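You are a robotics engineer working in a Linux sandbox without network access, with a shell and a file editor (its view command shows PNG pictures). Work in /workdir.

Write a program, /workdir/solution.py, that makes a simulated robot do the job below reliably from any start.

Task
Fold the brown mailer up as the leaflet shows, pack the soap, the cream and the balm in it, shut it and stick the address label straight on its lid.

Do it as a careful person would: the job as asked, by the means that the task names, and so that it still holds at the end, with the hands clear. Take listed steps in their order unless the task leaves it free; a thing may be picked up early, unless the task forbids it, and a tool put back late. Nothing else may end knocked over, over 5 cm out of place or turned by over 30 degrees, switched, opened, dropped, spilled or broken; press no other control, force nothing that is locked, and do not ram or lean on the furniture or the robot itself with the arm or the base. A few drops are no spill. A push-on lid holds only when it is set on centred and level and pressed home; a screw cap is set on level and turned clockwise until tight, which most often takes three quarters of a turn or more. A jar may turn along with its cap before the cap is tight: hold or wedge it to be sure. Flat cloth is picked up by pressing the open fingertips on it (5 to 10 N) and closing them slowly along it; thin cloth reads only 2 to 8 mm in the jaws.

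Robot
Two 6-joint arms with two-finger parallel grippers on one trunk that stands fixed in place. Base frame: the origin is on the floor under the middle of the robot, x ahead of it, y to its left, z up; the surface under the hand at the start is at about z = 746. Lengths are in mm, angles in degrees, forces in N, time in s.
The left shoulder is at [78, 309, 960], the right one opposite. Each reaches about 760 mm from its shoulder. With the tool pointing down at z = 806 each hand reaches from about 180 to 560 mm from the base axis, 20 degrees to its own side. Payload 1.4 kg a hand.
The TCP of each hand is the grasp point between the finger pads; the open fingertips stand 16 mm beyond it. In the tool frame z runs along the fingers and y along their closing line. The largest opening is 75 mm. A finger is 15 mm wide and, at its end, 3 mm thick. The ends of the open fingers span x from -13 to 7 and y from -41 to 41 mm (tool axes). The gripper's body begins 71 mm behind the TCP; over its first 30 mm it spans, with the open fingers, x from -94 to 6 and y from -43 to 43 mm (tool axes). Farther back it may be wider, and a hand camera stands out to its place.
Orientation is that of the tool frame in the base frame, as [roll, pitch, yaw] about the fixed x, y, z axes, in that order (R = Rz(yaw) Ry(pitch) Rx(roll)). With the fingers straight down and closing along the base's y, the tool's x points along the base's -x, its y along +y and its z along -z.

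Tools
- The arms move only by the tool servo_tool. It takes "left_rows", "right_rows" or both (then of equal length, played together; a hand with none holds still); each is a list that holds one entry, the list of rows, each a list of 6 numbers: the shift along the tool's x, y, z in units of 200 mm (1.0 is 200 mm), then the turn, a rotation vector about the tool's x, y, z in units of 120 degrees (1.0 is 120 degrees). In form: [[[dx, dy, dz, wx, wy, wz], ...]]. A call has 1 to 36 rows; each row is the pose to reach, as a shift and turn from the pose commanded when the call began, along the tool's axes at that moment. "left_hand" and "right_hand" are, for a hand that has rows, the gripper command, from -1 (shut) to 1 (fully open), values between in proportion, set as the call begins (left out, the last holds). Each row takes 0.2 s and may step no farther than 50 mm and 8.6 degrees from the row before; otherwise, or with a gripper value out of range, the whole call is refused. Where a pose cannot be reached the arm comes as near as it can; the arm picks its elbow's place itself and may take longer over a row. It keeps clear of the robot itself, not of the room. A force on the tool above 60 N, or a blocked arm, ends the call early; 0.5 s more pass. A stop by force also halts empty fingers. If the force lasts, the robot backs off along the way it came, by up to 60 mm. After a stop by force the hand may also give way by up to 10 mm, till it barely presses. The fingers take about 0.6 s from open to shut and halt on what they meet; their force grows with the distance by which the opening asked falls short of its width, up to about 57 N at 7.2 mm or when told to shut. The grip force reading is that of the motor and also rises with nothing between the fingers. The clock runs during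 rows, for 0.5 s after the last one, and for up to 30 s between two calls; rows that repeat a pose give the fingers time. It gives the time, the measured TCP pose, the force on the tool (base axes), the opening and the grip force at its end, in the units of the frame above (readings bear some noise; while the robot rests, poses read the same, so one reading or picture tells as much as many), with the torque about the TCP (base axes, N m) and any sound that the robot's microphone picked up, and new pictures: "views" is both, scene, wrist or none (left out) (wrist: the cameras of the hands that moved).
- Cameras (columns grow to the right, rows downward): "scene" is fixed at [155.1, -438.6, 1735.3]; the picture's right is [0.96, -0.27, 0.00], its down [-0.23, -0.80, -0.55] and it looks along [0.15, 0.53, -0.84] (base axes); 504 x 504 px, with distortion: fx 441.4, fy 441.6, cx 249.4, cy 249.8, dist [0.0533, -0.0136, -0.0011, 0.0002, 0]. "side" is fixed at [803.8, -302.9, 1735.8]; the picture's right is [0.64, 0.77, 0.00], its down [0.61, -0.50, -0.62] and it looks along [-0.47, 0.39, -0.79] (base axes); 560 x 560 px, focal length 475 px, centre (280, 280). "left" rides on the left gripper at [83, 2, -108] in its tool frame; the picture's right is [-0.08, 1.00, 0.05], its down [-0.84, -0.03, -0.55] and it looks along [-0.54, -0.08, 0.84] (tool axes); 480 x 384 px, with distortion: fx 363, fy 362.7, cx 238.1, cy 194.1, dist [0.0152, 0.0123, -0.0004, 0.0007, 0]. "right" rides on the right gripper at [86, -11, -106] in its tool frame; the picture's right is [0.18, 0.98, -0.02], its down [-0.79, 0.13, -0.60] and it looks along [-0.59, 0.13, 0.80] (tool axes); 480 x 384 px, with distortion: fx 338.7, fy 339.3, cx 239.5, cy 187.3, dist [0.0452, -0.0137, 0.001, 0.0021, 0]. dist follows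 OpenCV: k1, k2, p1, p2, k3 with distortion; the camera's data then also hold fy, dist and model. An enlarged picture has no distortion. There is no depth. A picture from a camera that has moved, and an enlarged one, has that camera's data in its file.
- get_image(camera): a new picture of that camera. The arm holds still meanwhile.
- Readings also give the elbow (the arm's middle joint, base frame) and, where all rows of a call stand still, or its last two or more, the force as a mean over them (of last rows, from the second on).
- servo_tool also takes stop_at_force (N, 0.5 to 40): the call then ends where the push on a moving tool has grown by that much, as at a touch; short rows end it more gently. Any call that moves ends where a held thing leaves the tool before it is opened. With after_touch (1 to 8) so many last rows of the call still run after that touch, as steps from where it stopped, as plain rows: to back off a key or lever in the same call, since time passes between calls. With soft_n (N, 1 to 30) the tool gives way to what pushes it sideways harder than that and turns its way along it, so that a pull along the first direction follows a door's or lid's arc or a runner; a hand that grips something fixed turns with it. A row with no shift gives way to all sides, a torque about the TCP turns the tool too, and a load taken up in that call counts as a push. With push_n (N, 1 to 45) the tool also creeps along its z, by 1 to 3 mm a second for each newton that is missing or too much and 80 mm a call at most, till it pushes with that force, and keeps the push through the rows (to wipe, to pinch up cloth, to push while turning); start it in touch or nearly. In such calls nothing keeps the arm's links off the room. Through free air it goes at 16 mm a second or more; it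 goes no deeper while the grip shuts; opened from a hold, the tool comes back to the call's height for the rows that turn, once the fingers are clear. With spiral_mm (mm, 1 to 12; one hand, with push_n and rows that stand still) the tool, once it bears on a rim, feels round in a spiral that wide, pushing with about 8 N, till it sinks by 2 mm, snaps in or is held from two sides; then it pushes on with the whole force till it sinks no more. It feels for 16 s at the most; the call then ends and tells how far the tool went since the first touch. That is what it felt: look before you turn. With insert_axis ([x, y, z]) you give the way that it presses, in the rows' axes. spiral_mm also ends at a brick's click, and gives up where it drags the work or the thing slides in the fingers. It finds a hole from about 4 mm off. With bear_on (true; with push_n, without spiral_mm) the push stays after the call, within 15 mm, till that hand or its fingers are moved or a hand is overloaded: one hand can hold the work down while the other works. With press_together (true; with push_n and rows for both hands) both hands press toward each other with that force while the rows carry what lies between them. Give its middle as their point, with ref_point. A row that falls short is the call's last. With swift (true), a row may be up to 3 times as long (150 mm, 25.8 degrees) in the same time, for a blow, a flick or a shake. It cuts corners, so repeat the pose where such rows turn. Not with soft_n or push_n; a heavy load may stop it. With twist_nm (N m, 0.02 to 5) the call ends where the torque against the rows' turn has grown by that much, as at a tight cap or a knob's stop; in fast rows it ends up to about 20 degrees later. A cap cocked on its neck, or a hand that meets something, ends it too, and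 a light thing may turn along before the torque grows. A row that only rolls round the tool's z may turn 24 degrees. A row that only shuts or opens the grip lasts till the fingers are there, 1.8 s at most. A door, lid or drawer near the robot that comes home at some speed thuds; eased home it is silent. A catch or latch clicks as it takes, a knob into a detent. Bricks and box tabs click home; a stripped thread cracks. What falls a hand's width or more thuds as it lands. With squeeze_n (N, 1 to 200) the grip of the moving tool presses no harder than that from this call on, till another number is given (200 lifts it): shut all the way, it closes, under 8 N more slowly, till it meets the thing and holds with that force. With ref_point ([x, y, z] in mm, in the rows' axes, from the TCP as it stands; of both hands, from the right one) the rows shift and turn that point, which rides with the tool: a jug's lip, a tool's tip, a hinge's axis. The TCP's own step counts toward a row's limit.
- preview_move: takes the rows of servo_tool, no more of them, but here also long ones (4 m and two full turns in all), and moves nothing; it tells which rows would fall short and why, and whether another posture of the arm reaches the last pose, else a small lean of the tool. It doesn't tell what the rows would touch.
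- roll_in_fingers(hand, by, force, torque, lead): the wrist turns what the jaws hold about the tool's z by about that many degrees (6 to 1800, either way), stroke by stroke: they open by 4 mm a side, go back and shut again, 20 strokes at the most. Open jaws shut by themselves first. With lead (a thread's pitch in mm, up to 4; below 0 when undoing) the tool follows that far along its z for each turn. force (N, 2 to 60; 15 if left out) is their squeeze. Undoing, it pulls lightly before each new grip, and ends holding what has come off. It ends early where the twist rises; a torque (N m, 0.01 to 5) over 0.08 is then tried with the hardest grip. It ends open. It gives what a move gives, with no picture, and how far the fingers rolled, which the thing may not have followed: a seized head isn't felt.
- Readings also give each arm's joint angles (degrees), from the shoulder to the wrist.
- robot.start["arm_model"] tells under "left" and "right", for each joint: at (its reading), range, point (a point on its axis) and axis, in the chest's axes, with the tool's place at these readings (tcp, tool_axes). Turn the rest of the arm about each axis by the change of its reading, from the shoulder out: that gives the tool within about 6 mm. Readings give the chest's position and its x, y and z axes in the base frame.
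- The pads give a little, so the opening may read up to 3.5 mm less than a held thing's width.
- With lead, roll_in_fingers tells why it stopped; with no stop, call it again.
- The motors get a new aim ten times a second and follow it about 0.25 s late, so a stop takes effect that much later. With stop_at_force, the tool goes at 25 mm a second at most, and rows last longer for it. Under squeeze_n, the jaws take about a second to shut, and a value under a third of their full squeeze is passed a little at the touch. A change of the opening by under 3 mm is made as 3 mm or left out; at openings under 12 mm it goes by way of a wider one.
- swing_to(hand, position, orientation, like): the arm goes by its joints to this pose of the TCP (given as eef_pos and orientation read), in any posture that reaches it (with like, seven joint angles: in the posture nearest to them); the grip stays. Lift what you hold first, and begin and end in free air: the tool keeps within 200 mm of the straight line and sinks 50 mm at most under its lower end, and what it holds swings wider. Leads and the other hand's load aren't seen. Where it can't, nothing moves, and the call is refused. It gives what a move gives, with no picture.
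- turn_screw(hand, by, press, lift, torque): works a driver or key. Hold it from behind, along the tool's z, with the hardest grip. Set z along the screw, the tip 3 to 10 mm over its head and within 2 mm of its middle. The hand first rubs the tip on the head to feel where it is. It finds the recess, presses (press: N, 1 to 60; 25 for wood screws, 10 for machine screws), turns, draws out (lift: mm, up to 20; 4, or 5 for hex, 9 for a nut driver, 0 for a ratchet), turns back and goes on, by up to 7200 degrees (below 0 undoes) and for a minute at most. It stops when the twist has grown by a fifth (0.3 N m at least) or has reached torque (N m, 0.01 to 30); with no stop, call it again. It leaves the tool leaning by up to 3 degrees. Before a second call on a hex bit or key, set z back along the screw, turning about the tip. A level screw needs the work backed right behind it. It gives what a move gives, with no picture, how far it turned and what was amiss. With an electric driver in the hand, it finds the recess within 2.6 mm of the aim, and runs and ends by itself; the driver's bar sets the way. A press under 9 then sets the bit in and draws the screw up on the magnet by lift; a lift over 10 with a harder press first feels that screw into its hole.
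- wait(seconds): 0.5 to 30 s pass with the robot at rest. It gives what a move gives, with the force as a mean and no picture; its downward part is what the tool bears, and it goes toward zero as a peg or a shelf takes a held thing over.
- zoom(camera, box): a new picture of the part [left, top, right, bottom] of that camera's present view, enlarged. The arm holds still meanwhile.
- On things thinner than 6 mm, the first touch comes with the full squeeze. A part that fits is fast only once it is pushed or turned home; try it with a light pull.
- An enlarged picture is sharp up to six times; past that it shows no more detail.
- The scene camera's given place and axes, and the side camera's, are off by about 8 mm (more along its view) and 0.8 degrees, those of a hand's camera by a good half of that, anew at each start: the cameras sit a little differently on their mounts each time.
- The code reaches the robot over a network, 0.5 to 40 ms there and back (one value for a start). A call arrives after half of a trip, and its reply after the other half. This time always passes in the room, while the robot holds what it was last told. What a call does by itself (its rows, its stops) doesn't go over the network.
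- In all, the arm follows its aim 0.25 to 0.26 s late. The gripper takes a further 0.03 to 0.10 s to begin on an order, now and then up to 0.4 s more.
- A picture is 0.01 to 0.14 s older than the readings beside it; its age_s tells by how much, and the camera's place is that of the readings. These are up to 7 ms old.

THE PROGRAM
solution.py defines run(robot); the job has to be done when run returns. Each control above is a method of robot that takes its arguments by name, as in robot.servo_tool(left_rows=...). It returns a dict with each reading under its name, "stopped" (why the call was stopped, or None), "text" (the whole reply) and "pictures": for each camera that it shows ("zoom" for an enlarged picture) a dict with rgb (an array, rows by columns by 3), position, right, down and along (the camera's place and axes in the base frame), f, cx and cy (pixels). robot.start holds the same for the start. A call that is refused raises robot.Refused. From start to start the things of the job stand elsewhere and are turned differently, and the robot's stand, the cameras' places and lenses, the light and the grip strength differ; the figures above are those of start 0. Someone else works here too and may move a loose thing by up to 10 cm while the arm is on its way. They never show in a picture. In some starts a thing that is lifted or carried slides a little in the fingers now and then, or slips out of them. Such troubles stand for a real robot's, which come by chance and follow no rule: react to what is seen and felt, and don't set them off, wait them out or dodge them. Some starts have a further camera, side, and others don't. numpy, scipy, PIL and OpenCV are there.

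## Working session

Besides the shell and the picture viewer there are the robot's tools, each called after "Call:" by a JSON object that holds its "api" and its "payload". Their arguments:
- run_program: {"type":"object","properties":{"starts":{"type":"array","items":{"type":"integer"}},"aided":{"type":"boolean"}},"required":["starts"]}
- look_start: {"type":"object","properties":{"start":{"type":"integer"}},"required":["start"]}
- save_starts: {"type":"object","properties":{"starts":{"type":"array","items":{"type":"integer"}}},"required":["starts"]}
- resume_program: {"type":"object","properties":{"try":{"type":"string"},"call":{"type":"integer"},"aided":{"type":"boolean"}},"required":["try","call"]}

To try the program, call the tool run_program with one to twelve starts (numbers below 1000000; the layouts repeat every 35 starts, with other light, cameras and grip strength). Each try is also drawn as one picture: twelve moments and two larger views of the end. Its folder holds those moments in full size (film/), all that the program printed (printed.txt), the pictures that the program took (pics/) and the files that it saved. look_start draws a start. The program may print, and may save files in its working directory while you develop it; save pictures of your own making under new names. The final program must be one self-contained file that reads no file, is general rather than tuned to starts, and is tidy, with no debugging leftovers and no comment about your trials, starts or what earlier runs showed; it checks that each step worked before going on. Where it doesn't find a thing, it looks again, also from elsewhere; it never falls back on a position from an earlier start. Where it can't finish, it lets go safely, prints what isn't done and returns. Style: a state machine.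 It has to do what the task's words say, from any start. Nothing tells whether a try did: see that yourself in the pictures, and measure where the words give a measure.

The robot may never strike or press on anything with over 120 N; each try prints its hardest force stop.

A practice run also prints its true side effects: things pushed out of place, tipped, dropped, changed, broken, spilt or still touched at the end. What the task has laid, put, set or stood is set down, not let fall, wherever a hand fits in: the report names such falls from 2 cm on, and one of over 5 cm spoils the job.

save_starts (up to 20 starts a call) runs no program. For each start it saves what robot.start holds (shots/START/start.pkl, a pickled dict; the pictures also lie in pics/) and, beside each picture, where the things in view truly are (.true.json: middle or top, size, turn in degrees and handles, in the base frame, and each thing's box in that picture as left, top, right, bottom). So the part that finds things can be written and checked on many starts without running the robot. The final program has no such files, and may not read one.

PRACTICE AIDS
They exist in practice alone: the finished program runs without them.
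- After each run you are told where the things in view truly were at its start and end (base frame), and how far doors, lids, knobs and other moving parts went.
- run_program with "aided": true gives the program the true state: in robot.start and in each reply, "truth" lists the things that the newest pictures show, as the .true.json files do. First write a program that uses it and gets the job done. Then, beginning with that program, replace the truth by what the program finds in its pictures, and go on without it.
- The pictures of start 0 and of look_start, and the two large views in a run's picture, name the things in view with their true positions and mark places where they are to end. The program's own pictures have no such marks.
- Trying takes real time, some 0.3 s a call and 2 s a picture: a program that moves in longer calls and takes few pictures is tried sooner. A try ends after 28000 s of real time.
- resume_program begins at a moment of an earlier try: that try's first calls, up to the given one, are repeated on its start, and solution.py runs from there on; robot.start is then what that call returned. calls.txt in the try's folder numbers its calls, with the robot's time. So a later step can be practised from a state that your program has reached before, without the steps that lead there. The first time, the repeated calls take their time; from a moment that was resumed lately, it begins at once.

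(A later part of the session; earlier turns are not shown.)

```bash
cd /workdir && cat src/n_job.py
```

```text
from m_label import *  # DEV


# ---------------------------------------------------------------- the job

# Room (mm) that the flat blank should keep from each thing, and how much that matters.
ELBOW_ROOM = [("feeder", 12, 1.0), ("feeder", 70, 0.008), ("board", 14, 1.0), ("board", 45, 0.01), ("leaflet", 8, 1.0)]


class Job(Labeller):
    """The state machine. Each state does a step, checks it and names the state that follows."""

    TRIES = 6

    def __init__(self, robot):
        super().__init__(robot)
        self.state, self.visits = ("survey",), Counter()
        self.nearest, self.flaws = 0.0, []

    @property
    def troubles(self):
        """What ends a step as failed; that includes a fit that breaks down on a poor picture."""
        return Failure, self.rig.robot.Refused, ValueError, LookupError, cv2.error

    def run(self):
        while self.state != ("done",) and self.visits[self.state] < self.TRIES:
            if enter(self): return  # TRACE
            self.visits[self.state] += 1
            try:
                if self.shaken and self.state != ("survey",):
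                    free = [hand for hand in HANDS if hand not in self.burdens]
                    self.look(free[self.visits[self.state] % len(free)], "back", "lid")
                self.state = getattr(self, "state_" + self.state[0])(*self.state[1:])
            except self.troubles as trouble:
                print(f"{' '.join(self.state)}: {trouble}")
                if failed(self, trouble): return  # TRACE
                self.let_go()
        for hand in list(self.burdens):
            self.attempt(self.put_back, hand)
        self.let_go()
        if self.state != ("done",):
            self.flaws.append(f"the step '{' '.join(self.state)}' and all that follows it")
        print("Not done: " + "; ".join(self.flaws) if self.flaws else "The mailer is packed, shut and labelled.")

    def attempt(self, step, *args, **options):
        try:
            step(*args, **options)
        except self.troubles as trouble:
            print(f"letting go: {trouble}")

    def let_go(self):
        """Free the hands of the mailer and draw them back. What they carry stays in them."""
        for hand in sorted(HANDS, key=lambda h: h in self.holds):
            self.attempt(self.release, hand)
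            if hand not in self.burdens:
                self.attempt(self.rig.grip, hand, max(self.arms[hand].opening + 8, 26), squeeze_n=200)
            self.attempt(self.park, hand)
        self.angles.update(bottom=0.0, front=self.angles["front"] + self.angles["bottom"])
        self.shaken = True

    def crowding(self, spots, yaw, wishes=ELBOW_ROOM):
        """How badly the flat blank would lack room at each of these spots."""
        rim = cut_edges({})[0][::3] @ rot(EZ, yaw).T + spots[:, None]
        return 0.3 * np.maximum(self.nearest - spots[:, 0], 0) ** 2 + sum(
            weight * np.maximum(room - box_distance(rim, *self.obstacles[name]).min(1), 0) ** 2
            for name, room, weight in wishes)

    def folding_place(self):
        """Where the blank has room, both lying straight and turned for folding."""
        options = []
        for y in range(-150, 96, 5):
            spots = np.array([(x, y, 0) for x in range(370, 451, 5)])
            turned = np.array([turned_for_folding(x, y) for x in spots[:, 0]])
            cost = (self.crowding(spots, 0) + self.crowding(turned[:, :3, 3], heading_of(turned[0]), ELBOW_ROOM[:-1])) / 2
            cost += ((spots[:, 0] - 400) / 25) ** 2 + ((y + 60) / 35) ** 2
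            options.append((cost.min(), *spots[cost.argmin(), :2]))
        note("folding place", np.array(min(options)))  # TRACE
        return placed(*min(options)[1:], 0)

    def way_to(self, goal):
        """Places that lead the flat blank to the goal past its neighbours."""
        count = steps_between(self.place, goal, 100, 16)
        offsets = plan_grid((-60, -60), (61, 61), 6, 0).reshape(-1, 3)
        places = [blend(self.place, goal, i / count) for i in range(1, count)]
        costs = [self.crowding(p[:3, 3] + offsets, heading_of(p)) + (offsets ** 2).sum(1) / 100 for p in places]
        return [shifted(p, offsets[cost.argmin()]) for p, cost in zip(places, costs)] + [goal]

    def box_place(self, room, yaw, low, high, x=410):
        """A place for the box with this room to the feeder, between these bounds of y."""
        return placed(max(x, self.nearest - 45), np.clip(corners(self.obstacles["feeder"])[:, 1].max() + room, low, high), yaw)

    def closing_place(self):
        """Far enough out for the left hand to come at the lid's wing from the front."""
        place, arm = self.box_place(210, 0, 15, 55), self.arms["left"]
        q = arm.posture(place @ inv(self.place) @ self.below_tuck("left", 78, 95, 34))[0]
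        return shifted(place, np.clip(28 - plate_gap(arm, q, 26), 0, 16) * EX)

    def state_survey(self):
        for hand in HANDS:
            self.park(hand)
        if not self.find_blank():
            raise Failure("the blank is not in sight")
        x, y = self.place[:2, 3]
        self.obstacles = {"right": Block(placed(400, y - 530, 0), vec(400, 300, 80)),
                          "left": Block(placed(400, y + 530, 0), vec(400, 300, 30)),
                          "leaflet": Block(placed(x + 400, y, 0), vec(110, 400, 230))}
        self.calibrate("right")
        self.check_blank()
        self.recentre("right")
        anchor(self)  # TRACE
        self.nearest = self.place[0, 3] - 28
        self.find_label(self.beside("right"))
        self.park("right")
        self.calibrate("left")
        self.check_blank()
        self.find_leaflet("left")
        self.find_cartons(CARTONS, self.beside("left"))
        del self.obstacles["left"]
        self.find_board()
        self.shaken = False
        self.look("left", "left inner", "lid")
        return "align",

    def state_align(self):
        goal, attempt = self.folding_place(), self.visits[self.state] - 1
        if steps_between(self.place, goal, 7 + 3 * attempt, 2.5 + attempt / 2) == 1:
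            return "tip",
        # The fingers take the diagonal that turns the blank best, or the other one if that has not worked.
        ahead = (1 if heading_of(self.place) > 0 else -1) * (-1) ** (attempt in (2, 4))
        self.slide(vec(ahead * (DEPTH + 8), EAR_END + 3, 0), vec(ahead * 9, 16, 0), self.way_to(goal))
        self.park("right")
        self.look("left", "left inner", "lid")
        return self.state

    def state_tip(self):
        if self.angles["bottom"] > 8 or self.angles["front"] > 15:
            return "prop",
        if steps_between(self.place, self.folding_place(), 24, 5.5) > 1:
            self.let_go()
            del self.visits["align",]
            return "align",
        self.tip_up()
        self.look("left", "lid", "left wing")
        return ("prop",) if self.angles["bottom"] > 8 else self.state

    def state_prop(self):
        if self.angles["back"] > 30:
            return "back",
        if self.angles["bottom"] + self.angles["front"] < 8:
            return "tip",
        self.raise_back()
        self.look("right", "lid", "right inner")
        return self.state

    def push_off(self):
        """If the blank has slipped toward the robot, push it off by the ears of its back wall."""
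        goal = turned_for_folding(*self.folding_place()[:2, 3])
        way, yaw = min(goal[0, 3], 410) - self.place[0, 3], heading_of(self.place)
        if way < 25 or self.place[0, 3] > 377:
            return
        self.release("right")
        turn = np.clip(heading_of(goal) - yaw, -way / 4, way / 4)
        self.slide(vec(DEPTH - 4, 125, 12), -14 * EX, [placed(*self.place[:2, 3] + (way, 0), yaw + turn)], (1, -1, 1))
        self.park("right")
        self.look("left", "back", "left back ear", "left front ear")

    def state_back(self):
        if self.visits[self.state] not in (3, 5):
            self.push_off()
        if self.angles["back"] > 80:
            return "front",
        self.hold_flap(5)
        self.set_back()
        self.look("left", "back", "left back ear", "left front ear")
        return self.state

    def state_front(self):
        if self.angles["front"] > 75:
            return "ear", "left", "back"
        if self.visits[self.state] > 2:
            self.release("right")
        self.hold_flap(-1)
        self.set_front()
        self.look("left", "back", "left back ear", "left front ear")
        return self.state

    def state_ear(self, side, wall):
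        if self.angles[f"{side} {wall} ear"] > 88 - self.visits[self.state]:
            return ("ear", side, "front") if wall == "back" else ("flap", side)
        self.hold_flap() if side == "left" else self.take_side("left")
        self.fold_ear(side, wall)
        self.look(side, "back", side + " back ear", side + " front ear", side + " outer")
        return self.state

    def steady(self, side):
        """The other hand grips the box while this side's flap is folded."""
        if self.holds.get(other(side)) not in ("front", "side"):
            self.take_front("right", [{"back": 88}]) if side == "left" else self.take_side("left")
            self.look(side, "back", side + " top", side + " inner")

    def state_flap(self, side):
        if self.angles[side + " outer"] > 20:
            return "roll", side
        self.steady(side)
        self.raise_flap(side)
        self.look(side, "back", side + " top", side + " inner")
        return self.state

    def state_roll(self, side):
        if side in self.walls:
            return ("swap",) if side == "left" else ("turn",)
        self.steady(side)
        leaning_back, askew = self.angles["back"] < 82, heading_of(self.place) > 8
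        if leaning_back:
            self.square_back(side)
        if askew:
            self.carry(other(side), placed(max(self.place[0, 3], 405), self.place[1, 3] + 15, 0))
        if leaning_back or askew:
            self.look(side, "back", side + " top", side + " inner")
        self.roll_flap(side)
        self.release(other(side))
        self.park(other(side))
        return self.state

    def state_swap(self):
        self.take_side("left")
        self.carry("left", self.box_place(340, 0, -60, min(self.place[1, 3] + 120, 150), 398))
        self.look("right", "back", "right back ear", "right front ear")
        return "ear", "right", "back"

    def state_turn(self):
        self.take_side("right")
        self.carry("right", self.box_place(210, 40, -30, 60, 385))
        self.release("right")
        self.park("right")
        self.look("left", "back")
        return "pick", "cream"

    def state_pick(self, name):
        if self.visits["stow", name] and self.lies_inside(name):
            return "packed", name
        last = self.goods[name]
        way = [Block(blend(last.place, self.place, k), vec(90, 90, 0)) for k in (0.4, 0.75, 1)]
        self.find_cartons([name], self.around(last, 260) + [self.around(b, 440)[0] for b in way] + self.beside("left"))
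        if steps_between(last.place, self.goods[name].place, 30, 360) > 1:
            self.find_cartons([name], self.around(self.goods[name], 260))
        self.rig.heard = ""
        self.pick(name)
        if "crack" in self.rig.heard:
            self.flaws.append(f"the carton of the {name} has been dented")
        return "stow", name

    def state_stow(self, name):
        if "left" in self.burdens:
            self.stow(name)
            self.look("left", "back")
        return "packed" if self.lies_inside(name) else "pick", name

    def state_packed(self, name):
        self.packed.append(name)
        self.obstacles.pop(name, None)
        rest = [n for n in CARTONS if n not in self.packed]
        return ("pick", rest[0]) if rest else ("face",)

    def state_face(self):
        self.take_side("right")
        self.carry("right", self.box_place(175, 0, -40, 60))
        self.look("left", "lid", "left wing")
        return "wing", "left"

    def state_wing(self, side):
        wing = side + " wing"
        if self.angles[wing] > 93 - 2 * self.visits[self.state]:
            return ("wing", "right") if side == "left" else ("tuck",)
        self.take_side(other(side))
        if side in self.holds:
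            self.release(side)
            self.park(side)
        if side == "right" and self.visits[self.state] == 1:
            self.carry("left", self.closing_place())
            self.look(side, "lid", wing)
        self.turn_wing(side) if self.angles[wing] < 35 else self.pinch_wing(side)
        self.look(side, "lid", wing, "tuck")
        return self.state

    def state_tuck(self):
        if self.angles["tuck"] > 28:
            return "lid",
        self.take_side("left")
        self.break_tuck("right")
        self.release("left")
        self.park("left")
        self.look("right", "lid", "tuck")
        return self.state

    def state_lid(self):
        if self.angles["lid"] + self.angles["back"] > 177:
            return "peel",
        if not self.tucked_in() and (self.angles["lid"] > 14 or steps_between(self.place, self.closing_place(), 22, 6) > 1):
            return "reopen",
        self.visits.pop(("reopen",), None)
        self.make_way("left")
        self.shut_lid("right")
        self.park("left")
        self.look("right", "lid")
        return self.state if self.tucked_in() else ("reopen",)

    def state_reopen(self):
        if self.angles["lid"] > 14:
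            shapes = [{"lid": a} for a in np.linspace(0, self.angles["lid"], 4)]
            self.hold("right", -15, [4 - WIDTH], 30, shapes, height=HEIGHT + THICK)
            self.raise_lid("left")
        elif self.place[0, 3] < 375 and self.visits[self.state] % 2:
            self.slide(vec(-DEPTH - 9, 72, 28), -16 * EX, [placed(400, self.place[1, 3], 0)], (1, -1, 1))
        elif steps_between(self.place, self.closing_place(), 22, 6) > 1:
            self.take_side("left")
            self.carry("left", self.closing_place())
        else:
            return "lid",
        self.let_go()
        return self.state

    def state_peel(self):
        if "right" in self.burdens:
            return "stick",
        self.find_label(self.around(self.label, 230) + self.beside("right"))
        grip, take_tilt, lay_tilt, turn = self.plan_label()
        if turn:
            self.slide(vec(DEPTH + 11, 70, 50), 14 * EX, [self.place @ placed(0, 0, turn)])
            self.park("left")
            self.look("right", "lid")
            return self.state
        self.take_label(grip, take_tilt, lay_tilt)
        return "stick",

    def state_stick(self):
        if "right" in self.burdens:
            self.look("left", "lid")
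            self.stick_label()
        return ("rub",) if self.label_on_lid() is not None else ("peel",)

    def state_rub(self):
        self.rub_label()
        self.look("right", "lid")
        off = self.label_on_lid()
        note("label off", off, lab(), lab("brown mailer"), tr("lid"))  # TRACE
        if off is None or np.hypot(*off[:2]) > 15 or abs(off[5]) > 6:
            self.flaws.append("the label is not straight in the middle of the lid")
        if self.angles["lid"] + self.angles["back"] < 174:
            self.flaws.append("the lid has come up again")
        return "done",


def run(robot):
    Job(robot).run()
```

```bash
cd /workdir && ls runs/101_start255 && ls runs/101_start255/pics | wc -l && sed -n 1,5p runs/101_start255/calls.txt | cut -c1-400; echo ...; sed -n 200,300p runs/101_start255/calls.txt | cut -c1-170
```

```text
calls.txt
film
film.png
pics
printed.txt
solution.py
214
1 1.8 s servo_tool
2 3.5 s servo_tool
3 3.6 s get_image
4 4.1 s zoom
5 4.3 s get_image
...
200 344.7 s zoom
201 347.6 s servo_tool
202 351.9 s servo_tool
203 357.8 s servo_tool
204 366.4 s wait
205 369.3 s servo_tool
206 371.9 s servo_tool
207 371.9 s get_image
208 372.1 s zoom
209 372.6 s zoom
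210 375.1 s servo_tool
211 376.1 s servo_tool
212 378.0 s servo_tool
213 384.6 s servo_tool
214 385.9 s servo_tool
215 387.0 s servo_tool
216 389.4 s servo_tool
217 389.4 s get_image
218 389.5 s zoom
219 390.0 s zoom
220 392.5 s servo_tool
221 393.6 s servo_tool
222 396.0 s servo_tool
223 397.1 s servo_tool
224 401.9 s servo_tool
225 407.4 s wait
226 410.3 s servo_tool
227 411.5 s servo_tool
228 413.0 s servo_tool
229 413.0 s get_image
230 413.1 s zoom
231 413.5 s zoom
232 418.6 s servo_tool
233 420.4 s servo_tool
234 421.4 s wait
235 422.7 s servo_tool
236 426.3 s servo_tool
237 427.9 s servo_tool
238 430.2 s servo_tool
239 430.3 s get_image
240 430.5 s zoom
241 430.6 s zoom
242 434.4 s servo_tool
243 438.8 s servo_tool
244 439.9 s servo_tool
245 441.5 s servo_tool
246 442.6 s servo_tool
247 444.2 s servo_tool
248 445.3 s servo_tool
249 447.6 s servo_tool
250 449.0 s servo_tool
251 450.5 s servo_tool
252 451.6 s servo_tool
253 454.0 s servo_tool
254 455.3 s servo_tool
255 456.8 s servo_tool
256 458.0 s servo_tool
257 460.3 s servo_tool
258 461.6 s servo_tool
259 463.1 s servo_tool
260 464.3 s servo_tool
261 466.6 s servo_tool
262 467.9 s servo_tool
263 469.5 s servo_tool
264 470.6 s servo_tool
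265 472.9 s servo_tool
266 474.3 s servo_tool
267 475.8 s servo_tool
268 476.9 s servo_tool
269 479.3 s servo_tool
270 480.6 s servo_tool
271 482.1 s servo_tool
272 483.2 s servo_tool
273 485.7 s servo_tool
274 487.0 s servo_tool
275 488.6 s servo_tool
276 489.7 s servo_tool
277 492.0 s servo_tool
278 493.3 s servo_tool
279 494.9 s servo_tool
280 496.0 s servo_tool
281 498.5 s servo_tool
282 499.9 s servo_tool
283 500.6 s servo_tool
284 501.7 s servo_tool
285 502.9 s servo_tool
286 504.0 s servo_tool
287 506.5 s servo_tool
288 507.7 s servo_tool
289 508.4 s servo_tool
290 509.5 s servo_tool
291 510.5 s servo_tool
292 511.6 s servo_tool
293 516.0 s servo_tool
294 517.5 s servo_tool
295 520.1 s servo_tool
296 520.1 s get_image
297 520.4 s zoom
298 520.9 s zoom
299 529.2 s servo_tool
300 534.6 s servo_tool
```

```bash
cd /workdir && cat src/z_dev.py exp/job.py exp/part.py tools/build.py tools/nn tools/sm
```

```text
# ---------------------------------------------------------------- development only
import pickle, base64, zlib, time, traceback
np.set_printoptions(precision=1, suppress=True, linewidth=250)
DEV = dict(calls=0, log=[], notes=[], truth=None, clock=0)
def note(*a):
    if not ''.join(map(str, a)).strip(): return
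    DEV['notes'].append('[%d %.0fs] ' % (DEV['calls'], DEV['clock']) + ' '.join('%.2f' % x if isinstance(x, float) else str(x) for x in a))
def trace(rig, tool, args, reply):
    DEV['calls'] += 1
    DEV['clock'] = reply.get('clock', DEV['clock'])
    if 'truth' in reply: DEV['truth'] = reply['truth']
    odd = {k: v for k, v in reply.items() if v and not any(w in k for w in ('text', 'clock', 'stops so', 'stopped in', '_eef', '_orient', 'force', '_torque', '_grip', 'joint', 'elbow', 'chest', 'truth', 'pictures'))}
    if odd and tool not in ('zoom',): note('!!', odd)
    job = DEV.get('job')
    if reply.get('pictures') and 'MOCK' not in globals():
        reply = dict(reply); reply['pictures'] = {c: dict(p) for c, p in reply['pictures'].items()}
        with open('rgb.bin', 'ab') as f:
            for p in reply['pictures'].values():
                a = np.asarray(p['rgb'], np.uint8); p['rgb'] = (f.tell(), a.shape); f.write(a.tobytes())
    DEV['log'].append(dict(n=DEV['calls'], tool=tool, reply=reply, pose={h: a.pose for h, a in rig.arms.items()}, goal={h: a.goal for h, a in rig.arms.items()},
        aim={h: a.aim for h, a in rig.arms.items()}, eye={h: a.eye() for h, a in rig.arms.items()}, q={h: (a.q, a.slack, a.opening) for h, a in rig.arms.items()}, fixed={c: v.pose for c, v in rig.fixed.items()},
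        place=getattr(job, 'place', None), angles=dict(getattr(job, 'angles', {})), wall=time.time()))
def tr(*names):
    out = []
    for t in DEV['truth'] or []:
        n = t['name'].replace('brown mailer ', '').replace(' wall', '').replace('left ', 'L').replace('right ', 'R')
        if 'now' in t and 'mailer' in t['name'] and (abs(t['now'] - DEV.setdefault('last', {}).get(n, 0)) > 1.5 or n in names):
            out.append('%s=%.0f' % (n, t['now'])); DEV['last'][n] = t['now']
        if n == 'brown mailer':
            b = 'box%s yaw%.0f tilt%s' % ([int(v) for v in t['centre']], t['yaw'] + 90, t['tilt'])
            if b != DEV.get('lastbox'): out.append(b)
            DEV['lastbox'] = b
    return 'TRUE ' + ' '.join(sorted(out))
def lean_of(p):
    z = -p[:3, 2]; heading = math.degrees(math.atan2(z[1], z[0])); tilt = math.degrees(math.acos(np.clip(z[2], -1, 1)))
    x = rot(rot(EZ, heading) @ EY, -tilt) @ p[:3, 0]
    return '%.0f/%.0f/%.0f' % (heading, tilt, math.degrees(math.atan2(x[1], x[0])))
def true_angles():
    return {t['name'][13:].replace(' wall', '').replace('lid wing', 'wing').replace('tuck flap', 'tuck').replace('lid tuck', 'tuck'): t['now'] for t in DEV['truth'] or [] if 'now' in t and 'mailer' in t['name']}
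def true_place(job):
    t = thing('brown mailer')
    if t: return job.W @ placed(*t['centre'][:2], t['yaw'] + 90, job.z0)
def anchor(job):
    t = thing('brown mailer')
    if t: job.z0 = t['centre'][2] - 1.5; job.W = job.place @ inv(placed(*t['centre'][:2], t['yaw'] + 90, job.z0))
def check(job, name, block):
    t = thing(name)
    if t and hasattr(job, 'W'):
        P = job.W @ placed(*t['centre'][:2], t['yaw'] + 90 * ('label' in name or 'board' in name), t['centre'][2])
        note('found', name, block.place[:2, 3], 'err', np.r_[(block.place - P)[:3, 3], wrap(heading_of(block.place) - heading_of(P), 180)], (np.sort(2 * block.half[:2]) - np.sort(t['size'][:2])) * ('label' not in name))
    else: note('found', name, block.place[:3, 3], heading_of(block.place), 2 * block.half)
def st(job, tag, h, spot=TIP):
    a = job.arms[h]; m = inv(job.place)
    note(tag, h[0], 'at', apply(m @ a.pose, spot), 'err', apply(m @ a.pose, spot) - apply(m @ a.goal, spot), 'F', a.force, 'w', a.opening, tr())
def _freeze(o):
    if isinstance(o, View):
        return ('@View', {k: (v.shape if k == 'rgb' else v) for k, v in o.__dict__.items() if k not in ('layers', 'free')})
    if isinstance(o, Block): return ('@@', *o)
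    if isinstance(o, Burden): return ('@#', *o)
    if isinstance(o, dict): return {k: _freeze(v) for k, v in o.items()}
    if isinstance(o, (list, tuple)): return type(o)(_freeze(v) for v in o)
    if globals().get(type(o).__name__) is type(o) and hasattr(o, '__dict__'):
        return ('@' + type(o).__name__, {k: _freeze(v) for k, v in o.__dict__.items() if k != 'robot'})
    return o
def _thaw(o):
    if isinstance(o, tuple) and len(o) == 3 and isinstance(o[0], str) and o[0] == '@#': return Burden(*o[1:])
    if isinstance(o, tuple) and len(o) == 3 and isinstance(o[0], str) and o[0] == '@@': return Block(*o[1:])
    if isinstance(o, tuple) and len(o) == 2 and isinstance(o[0], str) and o[0][0] == '@':
        c = globals()[o[0][1:]]; x = c.__new__(c); x.__dict__.update({k: _thaw(v) for k, v in o[1].items()})
        if c is View: x.rgb = np.zeros(x.rgb, np.uint8)
        return x
    if isinstance(o, dict): return {k: _thaw(v) for k, v in o.items()}
    if isinstance(o, (list, tuple)): return type(o)(_thaw(v) for v in o)
    return o
def checkpoint(job, name):
    pickle.dump((DEV['calls'], _freeze(job.__dict__)), open('ck_%d.pkl' % DEV['calls'], 'wb'))
    note('== CHECKPOINT', name, tr()); open('notes.txt', 'w').write('\n'.join(DEV['notes']) + '\n')
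def revive(cls, robot):
    if not CHECKPOINT:
        job = cls(robot)
    else:
        DEV['calls'], d = min((pickle.loads(zlib.decompress(base64.b64decode(c))) for c in CHECKPOINT.split()),
            key=lambda c: sum(np.abs(a[1]['q'] - np.array(robot.start[h + '_joint angles'])[JOINTS]).sum() for h, a in c[1]['rig'][1]['arms'].items()))
        job = cls.__new__(cls); job.__dict__.update(_thaw(d)); job.rig.robot = robot; job.arms = job.rig.arms; job.visits = Counter(job.visits)
    DEV['job'] = job
    for a in job.arms.values(): a.__dict__.setdefault('push', np.zeros(3)); a.__dict__.setdefault('load', [])
    for k, v in dict(seen_place=job.place, seen_angles=dict(job.angles), shaken=False, burdens={}, flaws=[], goods={n: b for n, b in job.obstacles.items() if n in CARTONS}, walls=[s for s in HANDS if job.angles.get(s + ' inner', 0) > 70]).items(): job.__dict__.setdefault(k, v)
    return job
def snap(job, size=190, cams=('scene', 'side'), at=(30, 0, 40)):
    for c in cams:
        if c in job.rig.fixed: job.rig.close_up(c, apply(job.place, np.array(at) + size * np.r_[np.eye(3)[:2], -np.eye(3)[:2]]))
def run(robot):  # replaces the plain run
    t = time.time()
    import signal
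    def bark(*a): raise RuntimeError('watchdog')
    signal.signal(signal.SIGVTALRM, bark); signal.setitimer(signal.ITIMER_VIRTUAL, 200 if "MOCK" in globals() else 1500, 5)
    signal.signal(signal.SIGALRM, bark); signal.setitimer(signal.ITIMER_REAL, 6000, 5)
    try:
        main(robot)
    except Exception:
        note(" | ".join(l.strip() for l in traceback.format_exc().split("\n") if l.strip(" ~^") and "File" not in l)[-420:])
    import resource; note('wall %.0f cpu %.0f mem %d' % (time.time() - t, time.process_time(), resource.getrusage(0).ru_maxrss / 1e3))
    open('notes.txt', 'w').write('\n'.join(DEV['notes']) + '\n')
    pickle.dump(DEV['log'], open('log.pkl', 'wb'))
def begin_look(job):
    DEV['first'] = DEV['calls'] + 1; DEV['guess'] = job.place; DEV['t0'] = time.process_time()
def short(n): return n.replace('left ', 'L').replace('right ', 'R').replace(' ear', 'E')
def end_look(job, hand, panels, est):
    seen = {}; t = None; p = None
    for e in DEV['log'][-60:]:
        if e['n'] >= DEV['first'] and e['reply'].get('pictures'):
            DEV['truth'] = e['reply'].get('truth'); seen.update(true_angles()); t = thing('brown mailer') or t
    if t is not None and hasattr(job, 'W'):
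        p = job.W @ placed(*t['centre'][:2], t['yaw'] + 90, job.z0)
        if t['tilt'] >= 3 and job.angles['back'] < 20: seen['bottom'] = t['tilt']; seen['front'] = seen.get('front', t['tilt']) - t['tilt']; p = p @ frame(p=(DEPTH * (1 - math.cos(math.radians(t['tilt']))), 0, 0))
    DEV['log'][-1]['look2'] = dict(prior=dict(job.angles), former=dict(job.seen_angles), seen=seen, place=p, guess=job.place, first=DEV['first'], hand=hand, panels=panels, doubts=job.doubts(), state=job.state, got=est and (est.place, est.angles))
    if est is None: return
    A = est.angles; err = gap(p, est.place)[[0, 1, 5]] if p is not None else np.zeros(3)
    note('look', gap(DEV['guess'], est.place)[[0, 1, 5]], '%d%%/%d' % (100 * est.share(), len(est.sightings)), '' if est.sound else 'UNSOUND',
         ' '.join('%s %.0f(%.0f)' % (short(n), A[n], min(est.margins[n], 99)) for n in PANELS if abs(A[n] - job.seen_angles[n]) > 5 or abs(A[n] - job.angles[n]) > 5),
         ' '.join('WRONG %s %.0f/%.0f' % (short(n), A[n], a) for n, a in seen.items() if abs(A[n] - a) > 5 + 7 * ('top' in n or 'inner' in n)), 'OFF %s' % err if np.abs(err).max() > 2.2 else '', '%.0fs' % (time.process_time() - DEV['t0']))
def draw(job, poses=None, angles=None, openings=None, name='/workdir/view/d.png', k=1.0):
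    out = []; m = inv(job.place); angles = job.angles if angles is None else angles
    for ax in (np.array([[0, -1, 0], [-1, 0, 0]]), np.array([[0, -1, 0], [0, 0, -1]]), np.array([[-1, 0, 0], [0, 0, -1]])):
        im = np.full((420, 460, 3), 255, np.uint8); c = vec(230, 210 if ax[1, 0] else 390)
        P = lambda p: np.round(k * np.asarray(p) @ ax.T + c).astype(np.int32)
        for h, col in zip(HANDS, ((0, 0, 220), (220, 90, 0))):
            a = job.arms[h]; ce, ra, _ = body_spheres(a, (poses or {}).get(h, a.goal), (openings or {}).get(h, a.opening))
            for p, r in zip(P(apply(m, ce)), ra): cv2.circle(im, tuple(map(int, p)), max(1, int(k * r)), col, 1)
        for n, t in folded(angles).items(): cv2.polylines(im, [P(apply(t, np.c_[PANELS[n].outline, np.full(len(PANELS[n].outline), MID)]))], True, (0, 90, 0), 2)
        for pl, half in job.boxes():
            cv2.polylines(im, [cv2.convexHull(P(apply(m @ pl, np.array([(x, y, z) for x in (1, -1) for y in (1, -1) for z in (1, -1)]) * half)))], True, (120, 120, 120), 1)
        out.append(im)
    cv2.imwrite(name, np.hstack(out))
def why(job, hand, pose, angles, opening=0.0, skip=()):
    arm = job.arms[hand]; q = arm.posture(pose)[0]; c, r, m = body_spheres(arm, pose, opening)
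    t = job.arms[other(hand)]; tc, tr_, _ = body_spheres(t, t.goal, t.opening); big = r > 3
    card = {n: (card_distance(c[big], job.place, angles, [k for k in PANELS if k != n]) - r[big]).min() for n in PANELS if n not in skip}
    n = min(card, key=card.get)
    box = [int((box_distance(c, *b) - r).min()) for b in job.boxes()]
    return 'q%s margin %.0f plate %.0f table %.0f mate %.0f %s %.0f boxes %s' % (q.round().astype(int), m, plate_gap(arm, q, opening), (c[big, 2] - r[big]).min(), sphere_gap(c, r, tc, tr_), n, card[n], box)
def thing(name):
    for t in DEV['truth'] or []:
        if t['name'] == name: return t
def lab(name='address label'): return ' '.join(str(v) for k, v in (thing(name) or {}).items() if k not in ('name', 'box', 'size'))
def shots(job, p, size=90):
    for c in job.rig.fixed: job.rig.close_up(c, p + size * np.r_[np.eye(3), -np.eye(3)])
def enter(job):
    if DEV.get('state') != job.state or job.shaken: checkpoint(job, ' '.join(job.state))
    DEV['state'] = job.state
    return job.state[:len(DEV.get('until', 'x'))] == DEV.get('until')
def failed(job, trouble):
    note('FAILURE', trouble, [f.name for f in traceback.extract_tb(trouble.__traceback__)[1:]]); DEV['fails'] = DEV.get('fails', 0) + 1
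    if job.place is not None: shots(job, apply(job.place, (30, 0, 40)), 200)
    return DEV['fails'] > DEV.get('patience', 0)
def main(robot):
    DEV['patience']=5; job=revive(Job,robot); job.run()
def main(robot):
    DEV['patience']=2; job=revive(Job,robot)
    DEV['until']={'roll':('swap',) if job.state[-1]=='left' else ('turn',),'prop':('ear',),'back':('ear',),'lid':('peel',),'tuck':('peel',),'reopen':('peel',),'pick':('face',),'align':('prop',)}.get(job.state[0],('x',))
    job.run()
"""build.py exp/NAME.py [checkpoint.pkl] -> solution.py (development build)"""
import sys,glob,base64,zlib
parts=[open(f).read() for f in sorted(glob.glob('/workdir/src/[a-z]_*.py'))]
s='\n'.join(l for p in parts for l in p.split('\n') if not l.endswith('# DEV'))
ck=" ".join(base64.b64encode(zlib.compress(open(f,"rb").read())).decode() for f in sys.argv[2:])
s+='\nCHECKPOINT = %r\n'%ck+open(sys.argv[1]).read()
compile(s,'solution.py','exec')
open('/workdir/solution.py','w').write(s)
#!/bin/sh
# compact notes: nn RUN_startN 'from-regex' count [width]
awk -v p="$2" '$0~p{f=1} f' /workdir/runs/$1/notes.txt | grep -v -E "\] (plan|hold|choose|search) | N 1[0-9][0-9] " | sed 's/ [0-9]*s\]//; s/^\[//; s/TRUE //; s/CHECKPOINT//; s/\[ */[/g; s/  */ /g; s/ \]/]/g; s/ tilt0//; s/\(w [0-9]*\.[0-9]\)0/\1/' | cut -c1-${4:-160} | head -$3
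#!/usr/bin/env python3
"""one-screen digest of runs: sm RUNPREFIX"""
import sys,glob,re
for d in sorted(glob.glob('/workdir/runs/'+sys.argv[1]+'*')):
    if not glob.glob(d+'/notes.txt'): continue
    out=[];state='';looks=0
    def flush():
        if looks>{'wing':2+('right' in state),'flap':2,'align':1,'roll':2,'peel':1}.get(state.split(' ')[0],1): out.append(f'{state} x{looks}')
    for l in open(d+'/notes.txt'):
        m=re.match(r'\[(\d+) \d+s\] (.*)',l)
        if not m: continue
        n,t=m.groups()
        if t.startswith('== CHECK'):
            new=t[14:].split('TRUE')[0].strip()
            if new!=state: flush(); looks=0
            state=new
        elif t.startswith('look'):
            looks+=1
            w=re.findall(r'WRONG \S+ \S+|OFF \[.*?\]|UNSOUND',t)
            if w and '-w' in sys.argv: out.append(f'{n}:'+','.join(x.replace('WRONG ','') for x in w))
        elif t.startswith('FAILURE'): out.append(f'{n} {state}: !{t[8:].split("[")[0].strip()} <'+','.join(re.findall(r"'(\w+)'",t)[1:-1])+'>')
        elif t.startswith('lost'): out.append(f'{n} {t}')
        elif t.startswith('label off'): out.append(re.sub(' +',' ',t.split(']')[0]))
        elif t.startswith('!!') and ('crack' in t or 'thud' in t): out.append(f'{n} {state} {t[3:40]}')
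        elif 'Error' in t: out.append(t[-200:])
    print(d[-3:],'|',' | '.join(out),'| END',state)
```

```bash
cd /workdir && ls runs/101_start255/pics | sed -n 100,214p | tr '\n' ' '; grep -n -E "get_image|zoom" runs/101_start255/calls.txt | awk -F'[: ]' '{printf "%s:%s ", NR, $1}'; cat tools/sheet.py
```

```text
112_zoom.png 151_left.json 151_left.png 152_zoom.json 152_zoom.png 153_zoom.json 153_zoom.png 169_right.json 169_right.png 170_zoom.json 170_zoom.png 171_zoom.json 171_zoom.png 194_left.json 194_left.png 195_zoom.json 195_zoom.png 196_zoom.json 196_zoom.png 224_left.json 224_left.png 225_zoom.json 225_zoom.png 226_zoom.json 226_zoom.png 234_left.json 234_left.png 235_zoom.json 235_zoom.png 236_zoom.json 236_zoom.png 244_left.json 244_left.png 245_zoom.json 245_zoom.png 246_zoom.json 246_zoom.png 255_left.json 255_left.png 256_zoom.json 256_zoom.png 257_zoom.json 257_zoom.png 268_left.json 268_left.png 269_zoom.json 269_zoom.png 270_zoom.json 270_zoom.png 279_left.json 279_left.png 280_zoom.json 280_zoom.png 281_zoom.json 281_zoom.png 339_left.json 339_left.png 340_zoom.json 340_zoom.png 341_zoom.json 341_zoom.png 348_left.json 348_left.png 349_zoom.json 349_zoom.png 350_zoom.json 350_zoom.png 407_right.json 407_right.png 408_zoom.json 408_zoom.png 409_zoom.json 409_zoom.png 414_left.json 414_left.png 415_zoom.json 415_zoom.png 416_zoom.json 416_zoom.png 473_left.json 473_left.png 474_zoom.json 474_zoom.png 475_zoom.json 475_zoom.png 481_left.json 481_left.png 482_zoom.json 482_zoom.png 483_zoom.json 483_zoom.png 539_right.json 539_right.png 540_zoom.json 540_zoom.png 541_zoom.json 541_zoom.png 547_left.json 547_left.png 548_zoom.json 548_zoom.png 549_zoom.json 549_zoom.png 605_left.json 605_left.png 606_zoom.json 606_zoom.png 607_zoom.json 607_zoom.png 614_left.json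 614_left.png 615_zoom.json 615_zoom.png 616_zoom.json 616_zoom.png 1:3 2:4 3:5 4:6 5:8 6:10 7:12 8:14 9:16 10:18 11:20 12:22 13:24 14:26 15:28 16:30 17:32 18:33 19:34 20:36 21:39 22:41 23:43 24:45 25:47 26:49 27:51 28:53 29:55 30:57 31:59 32:61 33:63 34:64 35:65 36:67 37:69 38:71 39:73 40:75 41:77 42:78 43:79 44:91 45:92 46:93 47:125 48:126 49:127 50:140 51:141 52:142 53:162 54:163 55:164 56:189 57:190 58:191 59:198 60:199 61:200 62:207 63:208 64:209 65:217 66:218 67:219 68:229 69:230 70:231 71:239 72:240 73:241 74:296 75:297 76:298 77:304 78:305 79:306 80:360 81:361 82:362 83:367 84:368 85:369 86:423 87:424 88:425 89:431 90:432 91:433 92:487 93:488 94:489 95:494 96:495 97:496 98:551 99:552 100:553 101:559 102:560 103:561 import pickle,json,numpy as np,cv2,sys
from PIL import Image
def sheet(ims,cols,path,scale=1):
    h=max(i.shape[0] for i in ims); w=max(i.shape[1] for i in ims)
    rows=(len(ims)+cols-1)//cols
    S=np.zeros((rows*h,cols*w,3),np.uint8)
    for k,i in enumerate(ims):
        S[(k//cols)*h:(k//cols)*h+i.shape[0],(k%cols)*w:(k%cols)*w+i.shape[1]]=i
    if scale!=1: S=cv2.resize(S,None,fx=scale,fy=scale,interpolation=cv2.INTER_AREA if scale<1 else cv2.INTER_CUBIC)
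    Image.fromarray(S).save(path)
```

```bash
cd /workdir && cat src/h_walls.py
```

```text
from g_sight import *  # DEV


# ---------------------------------------------------------------- front and back walls, ears

OVERBEND, SET_AT = 140.0, 150.0


def turned_for_folding(x, y):
    """The farther left the blank lies, the more it is turned and moved off for the left hand to get under its lid."""
    return placed(np.clip(392 + 0.33 * y, x, x + 40), y, np.clip(13 + 0.13 * y, 4, 24))


class WallFolder(Looker):
    """Card springs back by about two fifths, so each crease is held far beyond square until it sets."""

    def flap_rim(self, side, u, outer=0.0, roll=0.0):
        angles = {side + " outer": outer, side + " top": roll / 2, side + " inner": roll / 2}
        return self.rim(side + " inner", (u, SIGN[side] * INNER_END), SIGN[side] * 90, angles)

    def pry(self, hand):
        """Get a fingertip under the side flap: bear on its edge and carry that up until the crease gives, then slide in."""
        arm, way, opening = self.arms[hand], SIGN[hand], 50
        rim, spot = self.flap_rim(hand, -2), vec(0, way * opening / 2, TIP[2])
        inward = -rim[:3, 1]

        def at(out, up, tilt):
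            return fork(rim, way, opening, tilt, 0, out, up + 1.9 * math.sin(math.radians(tilt)))

        def astray():
            return apply(arm.pose, spot) - apply(arm.goal, spot)

        def table():
            self.rig.press(hand, -3 * EZ, 2)
            return astray()[2] + 0.3

        for _ in range(3 * (self.face(hand + " inner", (0, way * INNER_END, 0))[0][2] < 9)):
            self.go(hand, at(7, 22, 12), opening, [at(7, 0, 12)], 40)
            z = table()
            self.rig.play({hand: [at(out, z, 12) for out in (7, 5, 3, 1, -0.5, -0.5, -0.5)]}, None,
                          {hand: [push * inward - 1.5 * EZ for push in (0, 0.8, 1.5, 1.8, 2.7, 2.7, 3)]})
            rolls = (0, 2, 5, 9, 14, 20, 27, 34, 41, 48, 52)
            arc = [self.flap_rim(hand, -2, min(roll / 2, 3), roll) for roll in rolls]
            self.rig.play({hand: [shifted(at(-0.5, z, 12), (r - rim)[:3, 3]) for r in arc]}, None,
                          {hand: [r[:3, :3] @ vec(0, -min(3.5 + a / 3, 7.5), min(0.3 + a / 16, 2)) for r, a in zip(arc, rolls)]})
            st(self, "rubbed", hand, spot)  # TRACE
            if astray() @ arc[-1][:3, 1] > -10:
                self.rig.call("wait", seconds=2)
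                st(self, "rubbed", hand, spot)  # TRACE
                self.rig.line(hand, [at(12, 75, 20)])
                break
        self.go(hand, at(9, 25, 45), opening, [at(7, 0, 45)], 50)
        z = table()
        st(self, "set", hand, spot)  # TRACE
        self.rig.play({hand: [at(out, z, 45) for out in (7, 5, 2, -1, -4, -7)]}, None,
                      {hand: [0 * inward, inward, 2 * inward - 0.3 * EZ]})
        st(self, "wedged", hand, spot)  # TRACE

    def tip_up(self):
        """Take the left flap and swing the blank up round its front crease, so that the lid leaves the table."""
        hand, roll = "left", 40
        turned = turned_for_folding(*self.place[:2, 3])

        def grasp(lean, angle=0.0, place=self.place, opening=THICK):
            tipping = place @ folded({"bottom": angle})["bottom"] @ inv(self.place)
            return tipping @ fork(self.flap_rim(hand, 28, 0, roll), 1, opening, 90, lean, depth=24)

        lean, swing, off = self.choose(
            hand, [(abs(b - 20) / 100 - a / 15 + x / 25, (b, a, x))
                   for b in range(0, 46, 5) for a in (55, 60, 65) for x in (0, 10, 20)],
            [(lambda b, a, x, k=k: grasp(b, k * a), {}, THICK) for k in (0, 0.5, 1)]
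            + [(lambda b, a, x: grasp(b, 22, shifted(turned, x * EX)), {}, THICK)], False, ["left inner"])
        turned = shifted(turned, off * EX)
        self.hold("right", -2, [-45], 24)
        self.pry(hand)
        self.rig.line(hand, [fork(self.flap_rim(hand, -2), 1, 50, 48, 0, -18, 9),
                             shifted(grasp(lean, opening=50), -9 * EZ)], 40)
        st(self, "under", hand)  # TRACE
        self.rig.play({hand: [shifted(grasp(lean, opening=w), -k * EZ)
                              for w, k in ((34, 9), (18, 9), (3, 8), (3, 4), (3, 0))]}, {hand: 0})
        st(self, "gripped", hand)  # TRACE
        if self.arms[hand].opening < 1:
            raise Failure("the side flap did not come off the table")
        self.hold("right", -88, [-45], 18, [{}, {"bottom": swing}])
        self.rig.line(hand, [grasp(lean, a) for a in np.arange(5, swing + 1, 5)], 60)
        st(self, "swung", hand)  # TRACE
        self.rig.call("wait", seconds=6)
        self.rig.line(hand, [grasp(lean, a) for a in np.arange(swing - 5, 24, -5)], 60)
        self.angles.update({"bottom": 22, "front": 0, "left top": 13})
        self.release("right")
        self.rig.line(hand, [grasp(lean, 22, blend(self.place, turned, k)) for k in (0, 0.33, 0.67, 1)], 50)
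        self.place = turned
        self.hold("right", -88, [-45], 14)
        self.rig.grip(hand, 30)
        self.rig.line(hand, [backed(self.arms[hand].goal, 65)])
        st(self, "released", hand)  # TRACE

    def behind(self, panel, point, changes, off=0.0):
        """A stop on the outer face of a panel, in the shape that the mailer has after these changes."""
        angles = self.shape(changes)
        place, normal = self.face(panel, (*point, -off), angles)
        return Stop(place, -normal, angles)

    def raise_back(self):
        """Prop the lid on the left fingers, press the bottom down and swing the back wall upright."""
        if "right" not in self.holds:
            self.hold("right", -88, [-45], 14, [{"bottom": 22, "front": 0}])
            self.angles.update(bottom=min(self.angles["front"] - 5, 22), front=0)
            self.look("left", "lid", "left wing")
        stops = [self.behind("lid", (138, v), {"left wing": w}, off) for v, w, off in ((150, 0, 16), (114, 10, 16), (78, 40, 4))]
        stops += [self.behind("lid", (150, 78), {"bottom": 0, "back": a, "left wing": w})
                  for a, w in ((44, 40), (62, 20), (80, 0), (98, 0))]
        outside, under, *poses = self.plan("left", stops, mate=False)
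        way_in = [outside, under, shifted(poses[0], -6 * EZ), poses[0]]
        self.go("left", outside, 0, way_in[1:])
        try:
            self.hold("right", 12, [8], 25, [{"bottom": 0, "front": 27, "back": a} for a in (90, 100)])
        except Failure:
            self.rig.line("left", way_in[::-1], 60)
            raise
        note("mate gap", self.room("left", poses)[:, -2] + 10)  # TRACE
        self.angles.update(bottom=0, front=27, back=50)
        self.shove("left", poses[1:], [-2.5 * s.normal for s in stops[3:]], 35)
        st(self, "raised", "left")  # TRACE
        self.rig.call("wait", seconds=6)
        self.rig.line("left", poses[-2:0:-1], 80)
        self.release("right")
        st(self, "let go", "left")  # TRACE

    def crease(self, hand, panel, point, shapes, force, seconds, rest):
        """Push on a panel's outer face so that the mailer goes through these shapes, and ease back to one of them."""
        stops = [self.behind(panel, point, a, 10 * (i == 0)) for i, a in enumerate(shapes)]
        poses = self.plan(hand, stops)
        self.go(hand, poses[0], 0)
        self.shove(hand, poses, [-force * s.normal * min(1, i / 3) for i, s in enumerate(stops)], 35)
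        st(self, panel, hand)  # TRACE
        self.rig.call("wait", seconds=seconds)
        self.rig.line(hand, poses[rest:-1][::-1], 45)
        st(self, panel, hand)  # TRACE

    def square_back(self, hand):
        """Nearly upright, the back wall has its ear under the side flap's way and its lid behind it."""
        self.crease(hand, "lid", (175, SIGN[hand] * 70), [{"back": self.angles["back"]}, {"back": 87}], 2.5, 0.5, 0)
        self.angles["back"] = 85

    def bear_down(self, hand, wall, spot=TIP):
        """Press a wall on over while its ears give way, and keep it there until its crease has set."""
        arm, force = self.arms[hand], 10.0
        push = unit(self.panel(wall, {wall: OVERBEND})[:3, 2] - 2.2 * EZ)
        for _ in range(10):
            self.rig.press(hand, force * push, 4)
            u, _, z = apply(inv(self.place) @ arm.pose, spot)
            along = DEPTH + (u if wall == "front" else -u)
            angle = 180 - math.degrees(math.atan2(z - 5, along))
            st(self, f"{wall} {force:.0f} N {angle:.0f}", hand)  # TRACE
            force = np.clip(force + np.clip(1.5 * (SET_AT - angle), -7, 5), 4, 30)
        self.rig.press(hand, 3 * push, 3)
        self.angles.update({wall: 88, f"left {wall} ear": -14, f"right {wall} ear": -14})

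    def hold_flap(self, ahead=0.0):
        """The right hand pins its side flap, and pushes it ahead by so much to meet the left hand's push."""
        force = 48
        if self.holds.get("right") != "flap":
            self.hold("right", 0, [-188], force, [{"back": a} for a in range(70, 145, 8)], 72)
        self.rig.press("right", self.place[:3, :3] @ vec(ahead, 0, -force))

    def set_back(self):
        now = self.angles["back"]
        steps = np.linspace(now, 118, 1 + math.ceil((118 - now) / 25))
        # A push high on the lid is light, and does not drag the blank round the hand that holds it.
        stops = [self.behind("lid", (np.interp(a, (85, 118), (190, 148)), 60), {"back": a}, 9 * (a == now)) for a in steps]
        stops += [self.behind("back", point, {"back": a}) for point, a in (((126, 55), 124), ((110, 38), 129), ((110, 38), OVERBEND))]
        stops[-1].lean = 15
        poses = self.plan("left", stops)
        pushes = [-s.normal * 4 * min(1, (s.angles["back"] - now) / 90) for s in stops]
        for i in (-3, -2):
            pushes[i] += 2 * unit(stops[-2].point - stops[-4].point)
        self.go("left", poses[0], 0)
        self.shove("left", poses, pushes, 35)
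        st(self, "back", "left")  # TRACE
        self.bear_down("left", "back")
        self.rig.line("left", poses[max(0, np.searchsorted(steps, 82) - 1):-1][::-1], 80)
        st(self, "back", "left")  # TRACE

    def set_front(self):
        """Carry the front wall's edge up on an open finger, then push it on over with the fingertip."""
        hand, opening = "left", 26
        steps = [self.angles["front"] - 8] + [a for a in range(40, 146, 15) if a > self.angles["front"] + 5]

        def at(way, tilt, lean, v, angle, out=0.0):
            tip = polar(62.6, angle) - polar(11, max(angle, 90 - tilt)) + MID
            return fork(self.rim("bottom", (-DEPTH, v), 180), way, opening, tilt, lean, tip[0] + out, max(tip[1], 5))

        # The nearer the push is to the hand that holds the blank, the less it turns it.
        options = [(abs(t - 20) / 40 + abs(b) / 100 + v / 130, (w, t, b, v))
                   for w in (1, -1) for t in (8, 14, 20) for b in (-20, 0, 20) for v in (22, -22, -36)]
        pick = self.choose(hand, options, [(lambda *o, a=a: at(*o, a, 6), self.shape({"front": 0}), opening)
                                           for a in (steps[0], 90, 145)])
        first = at(*pick, steps[0], 6)
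        self.go(hand, shifted(first, 40 * EZ), opening, [first])
        poses = [at(*pick, a) for a in steps]
        forces = np.interp(steps, (30, 80, 100), (0, 3.8, 5))
        self.guide(hand, poses, [f * self.panel("front", {"front": a})[:3, 2] for f, a in zip(forces, steps)], 14)
        st(self, "front", hand)  # TRACE
        self.bear_down(hand, "front", vec(0, pick[0] * opening / 2, TIP[2]))
        self.rig.line(hand, [at(*pick, a) for a in (130, 110, 90, 70)] + [shifted(at(*pick, 70), 30 * EZ)], 80)
        st(self, "front", hand)  # TRACE

    def fold_ear(self, side, wall):
        """The push is low on the ear, so that it hardly tips the wall that carries it."""
        ear, end = f"{side} {wall} ear", 157
        now, upright = self.angles[ear], self.angles[wall]
        steps = np.linspace(now, end, 1 + math.ceil((end - now) / 24))
        sunk = min(upright, 76) if ear == "left back ear" else upright
        shapes = [{ear: a, wall: np.interp(a, (90, end), (upright, sunk))} for a in steps]
        point = (70 if wall == "back" else -68, SIGN[side] * 139)
        self.crease(side, ear, point, shapes, 2.0, 8, max(0, np.searchsorted(steps, 86) - 1))
        self.angles.update({ear: 93, wall: sunk})
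```

```bash
cd /workdir && cat > tools/ps.py <<'E'
"""ps.py RUN cols size n1 n2 ... -> view/a.png"""
import sys,glob,cv2,numpy as np
run,cols,size=sys.argv[1],int(sys.argv[2]),int(sys.argv[3]); ims=[]
for n in sys.argv[4:]:
    f=glob.glob(f'/workdir/runs/{run}/pics/{int(n):03d}_*.png')[0]; im=cv2.imread(f); k=size/max(im.shape[:2]); im=cv2.resize(im,None,fx=k,fy=k,interpolation=cv2.INTER_AREA)
    im=(255*(im/255.)**0.65).astype(np.uint8)
    c=np.zeros((size,size,3),np.uint8); c[:im.shape[0],:im.shape[1]]=im[:size,:size]; cv2.putText(c,str(n),(4,18),0,0.6,(0,255,255),2); ims.append(c)
while len(ims)%cols: ims.append(0*ims[0])
cv2.imwrite('/workdir/view/a.png',np.vstack([np.hstack(ims[i:i+cols]) for i in range(0,len(ims),cols)]))
E
python3 tools/ps.py 101_start255 4 400 255 257 268 270 279 281 339 341 348 349 350 409
```

```text
(no output)
```

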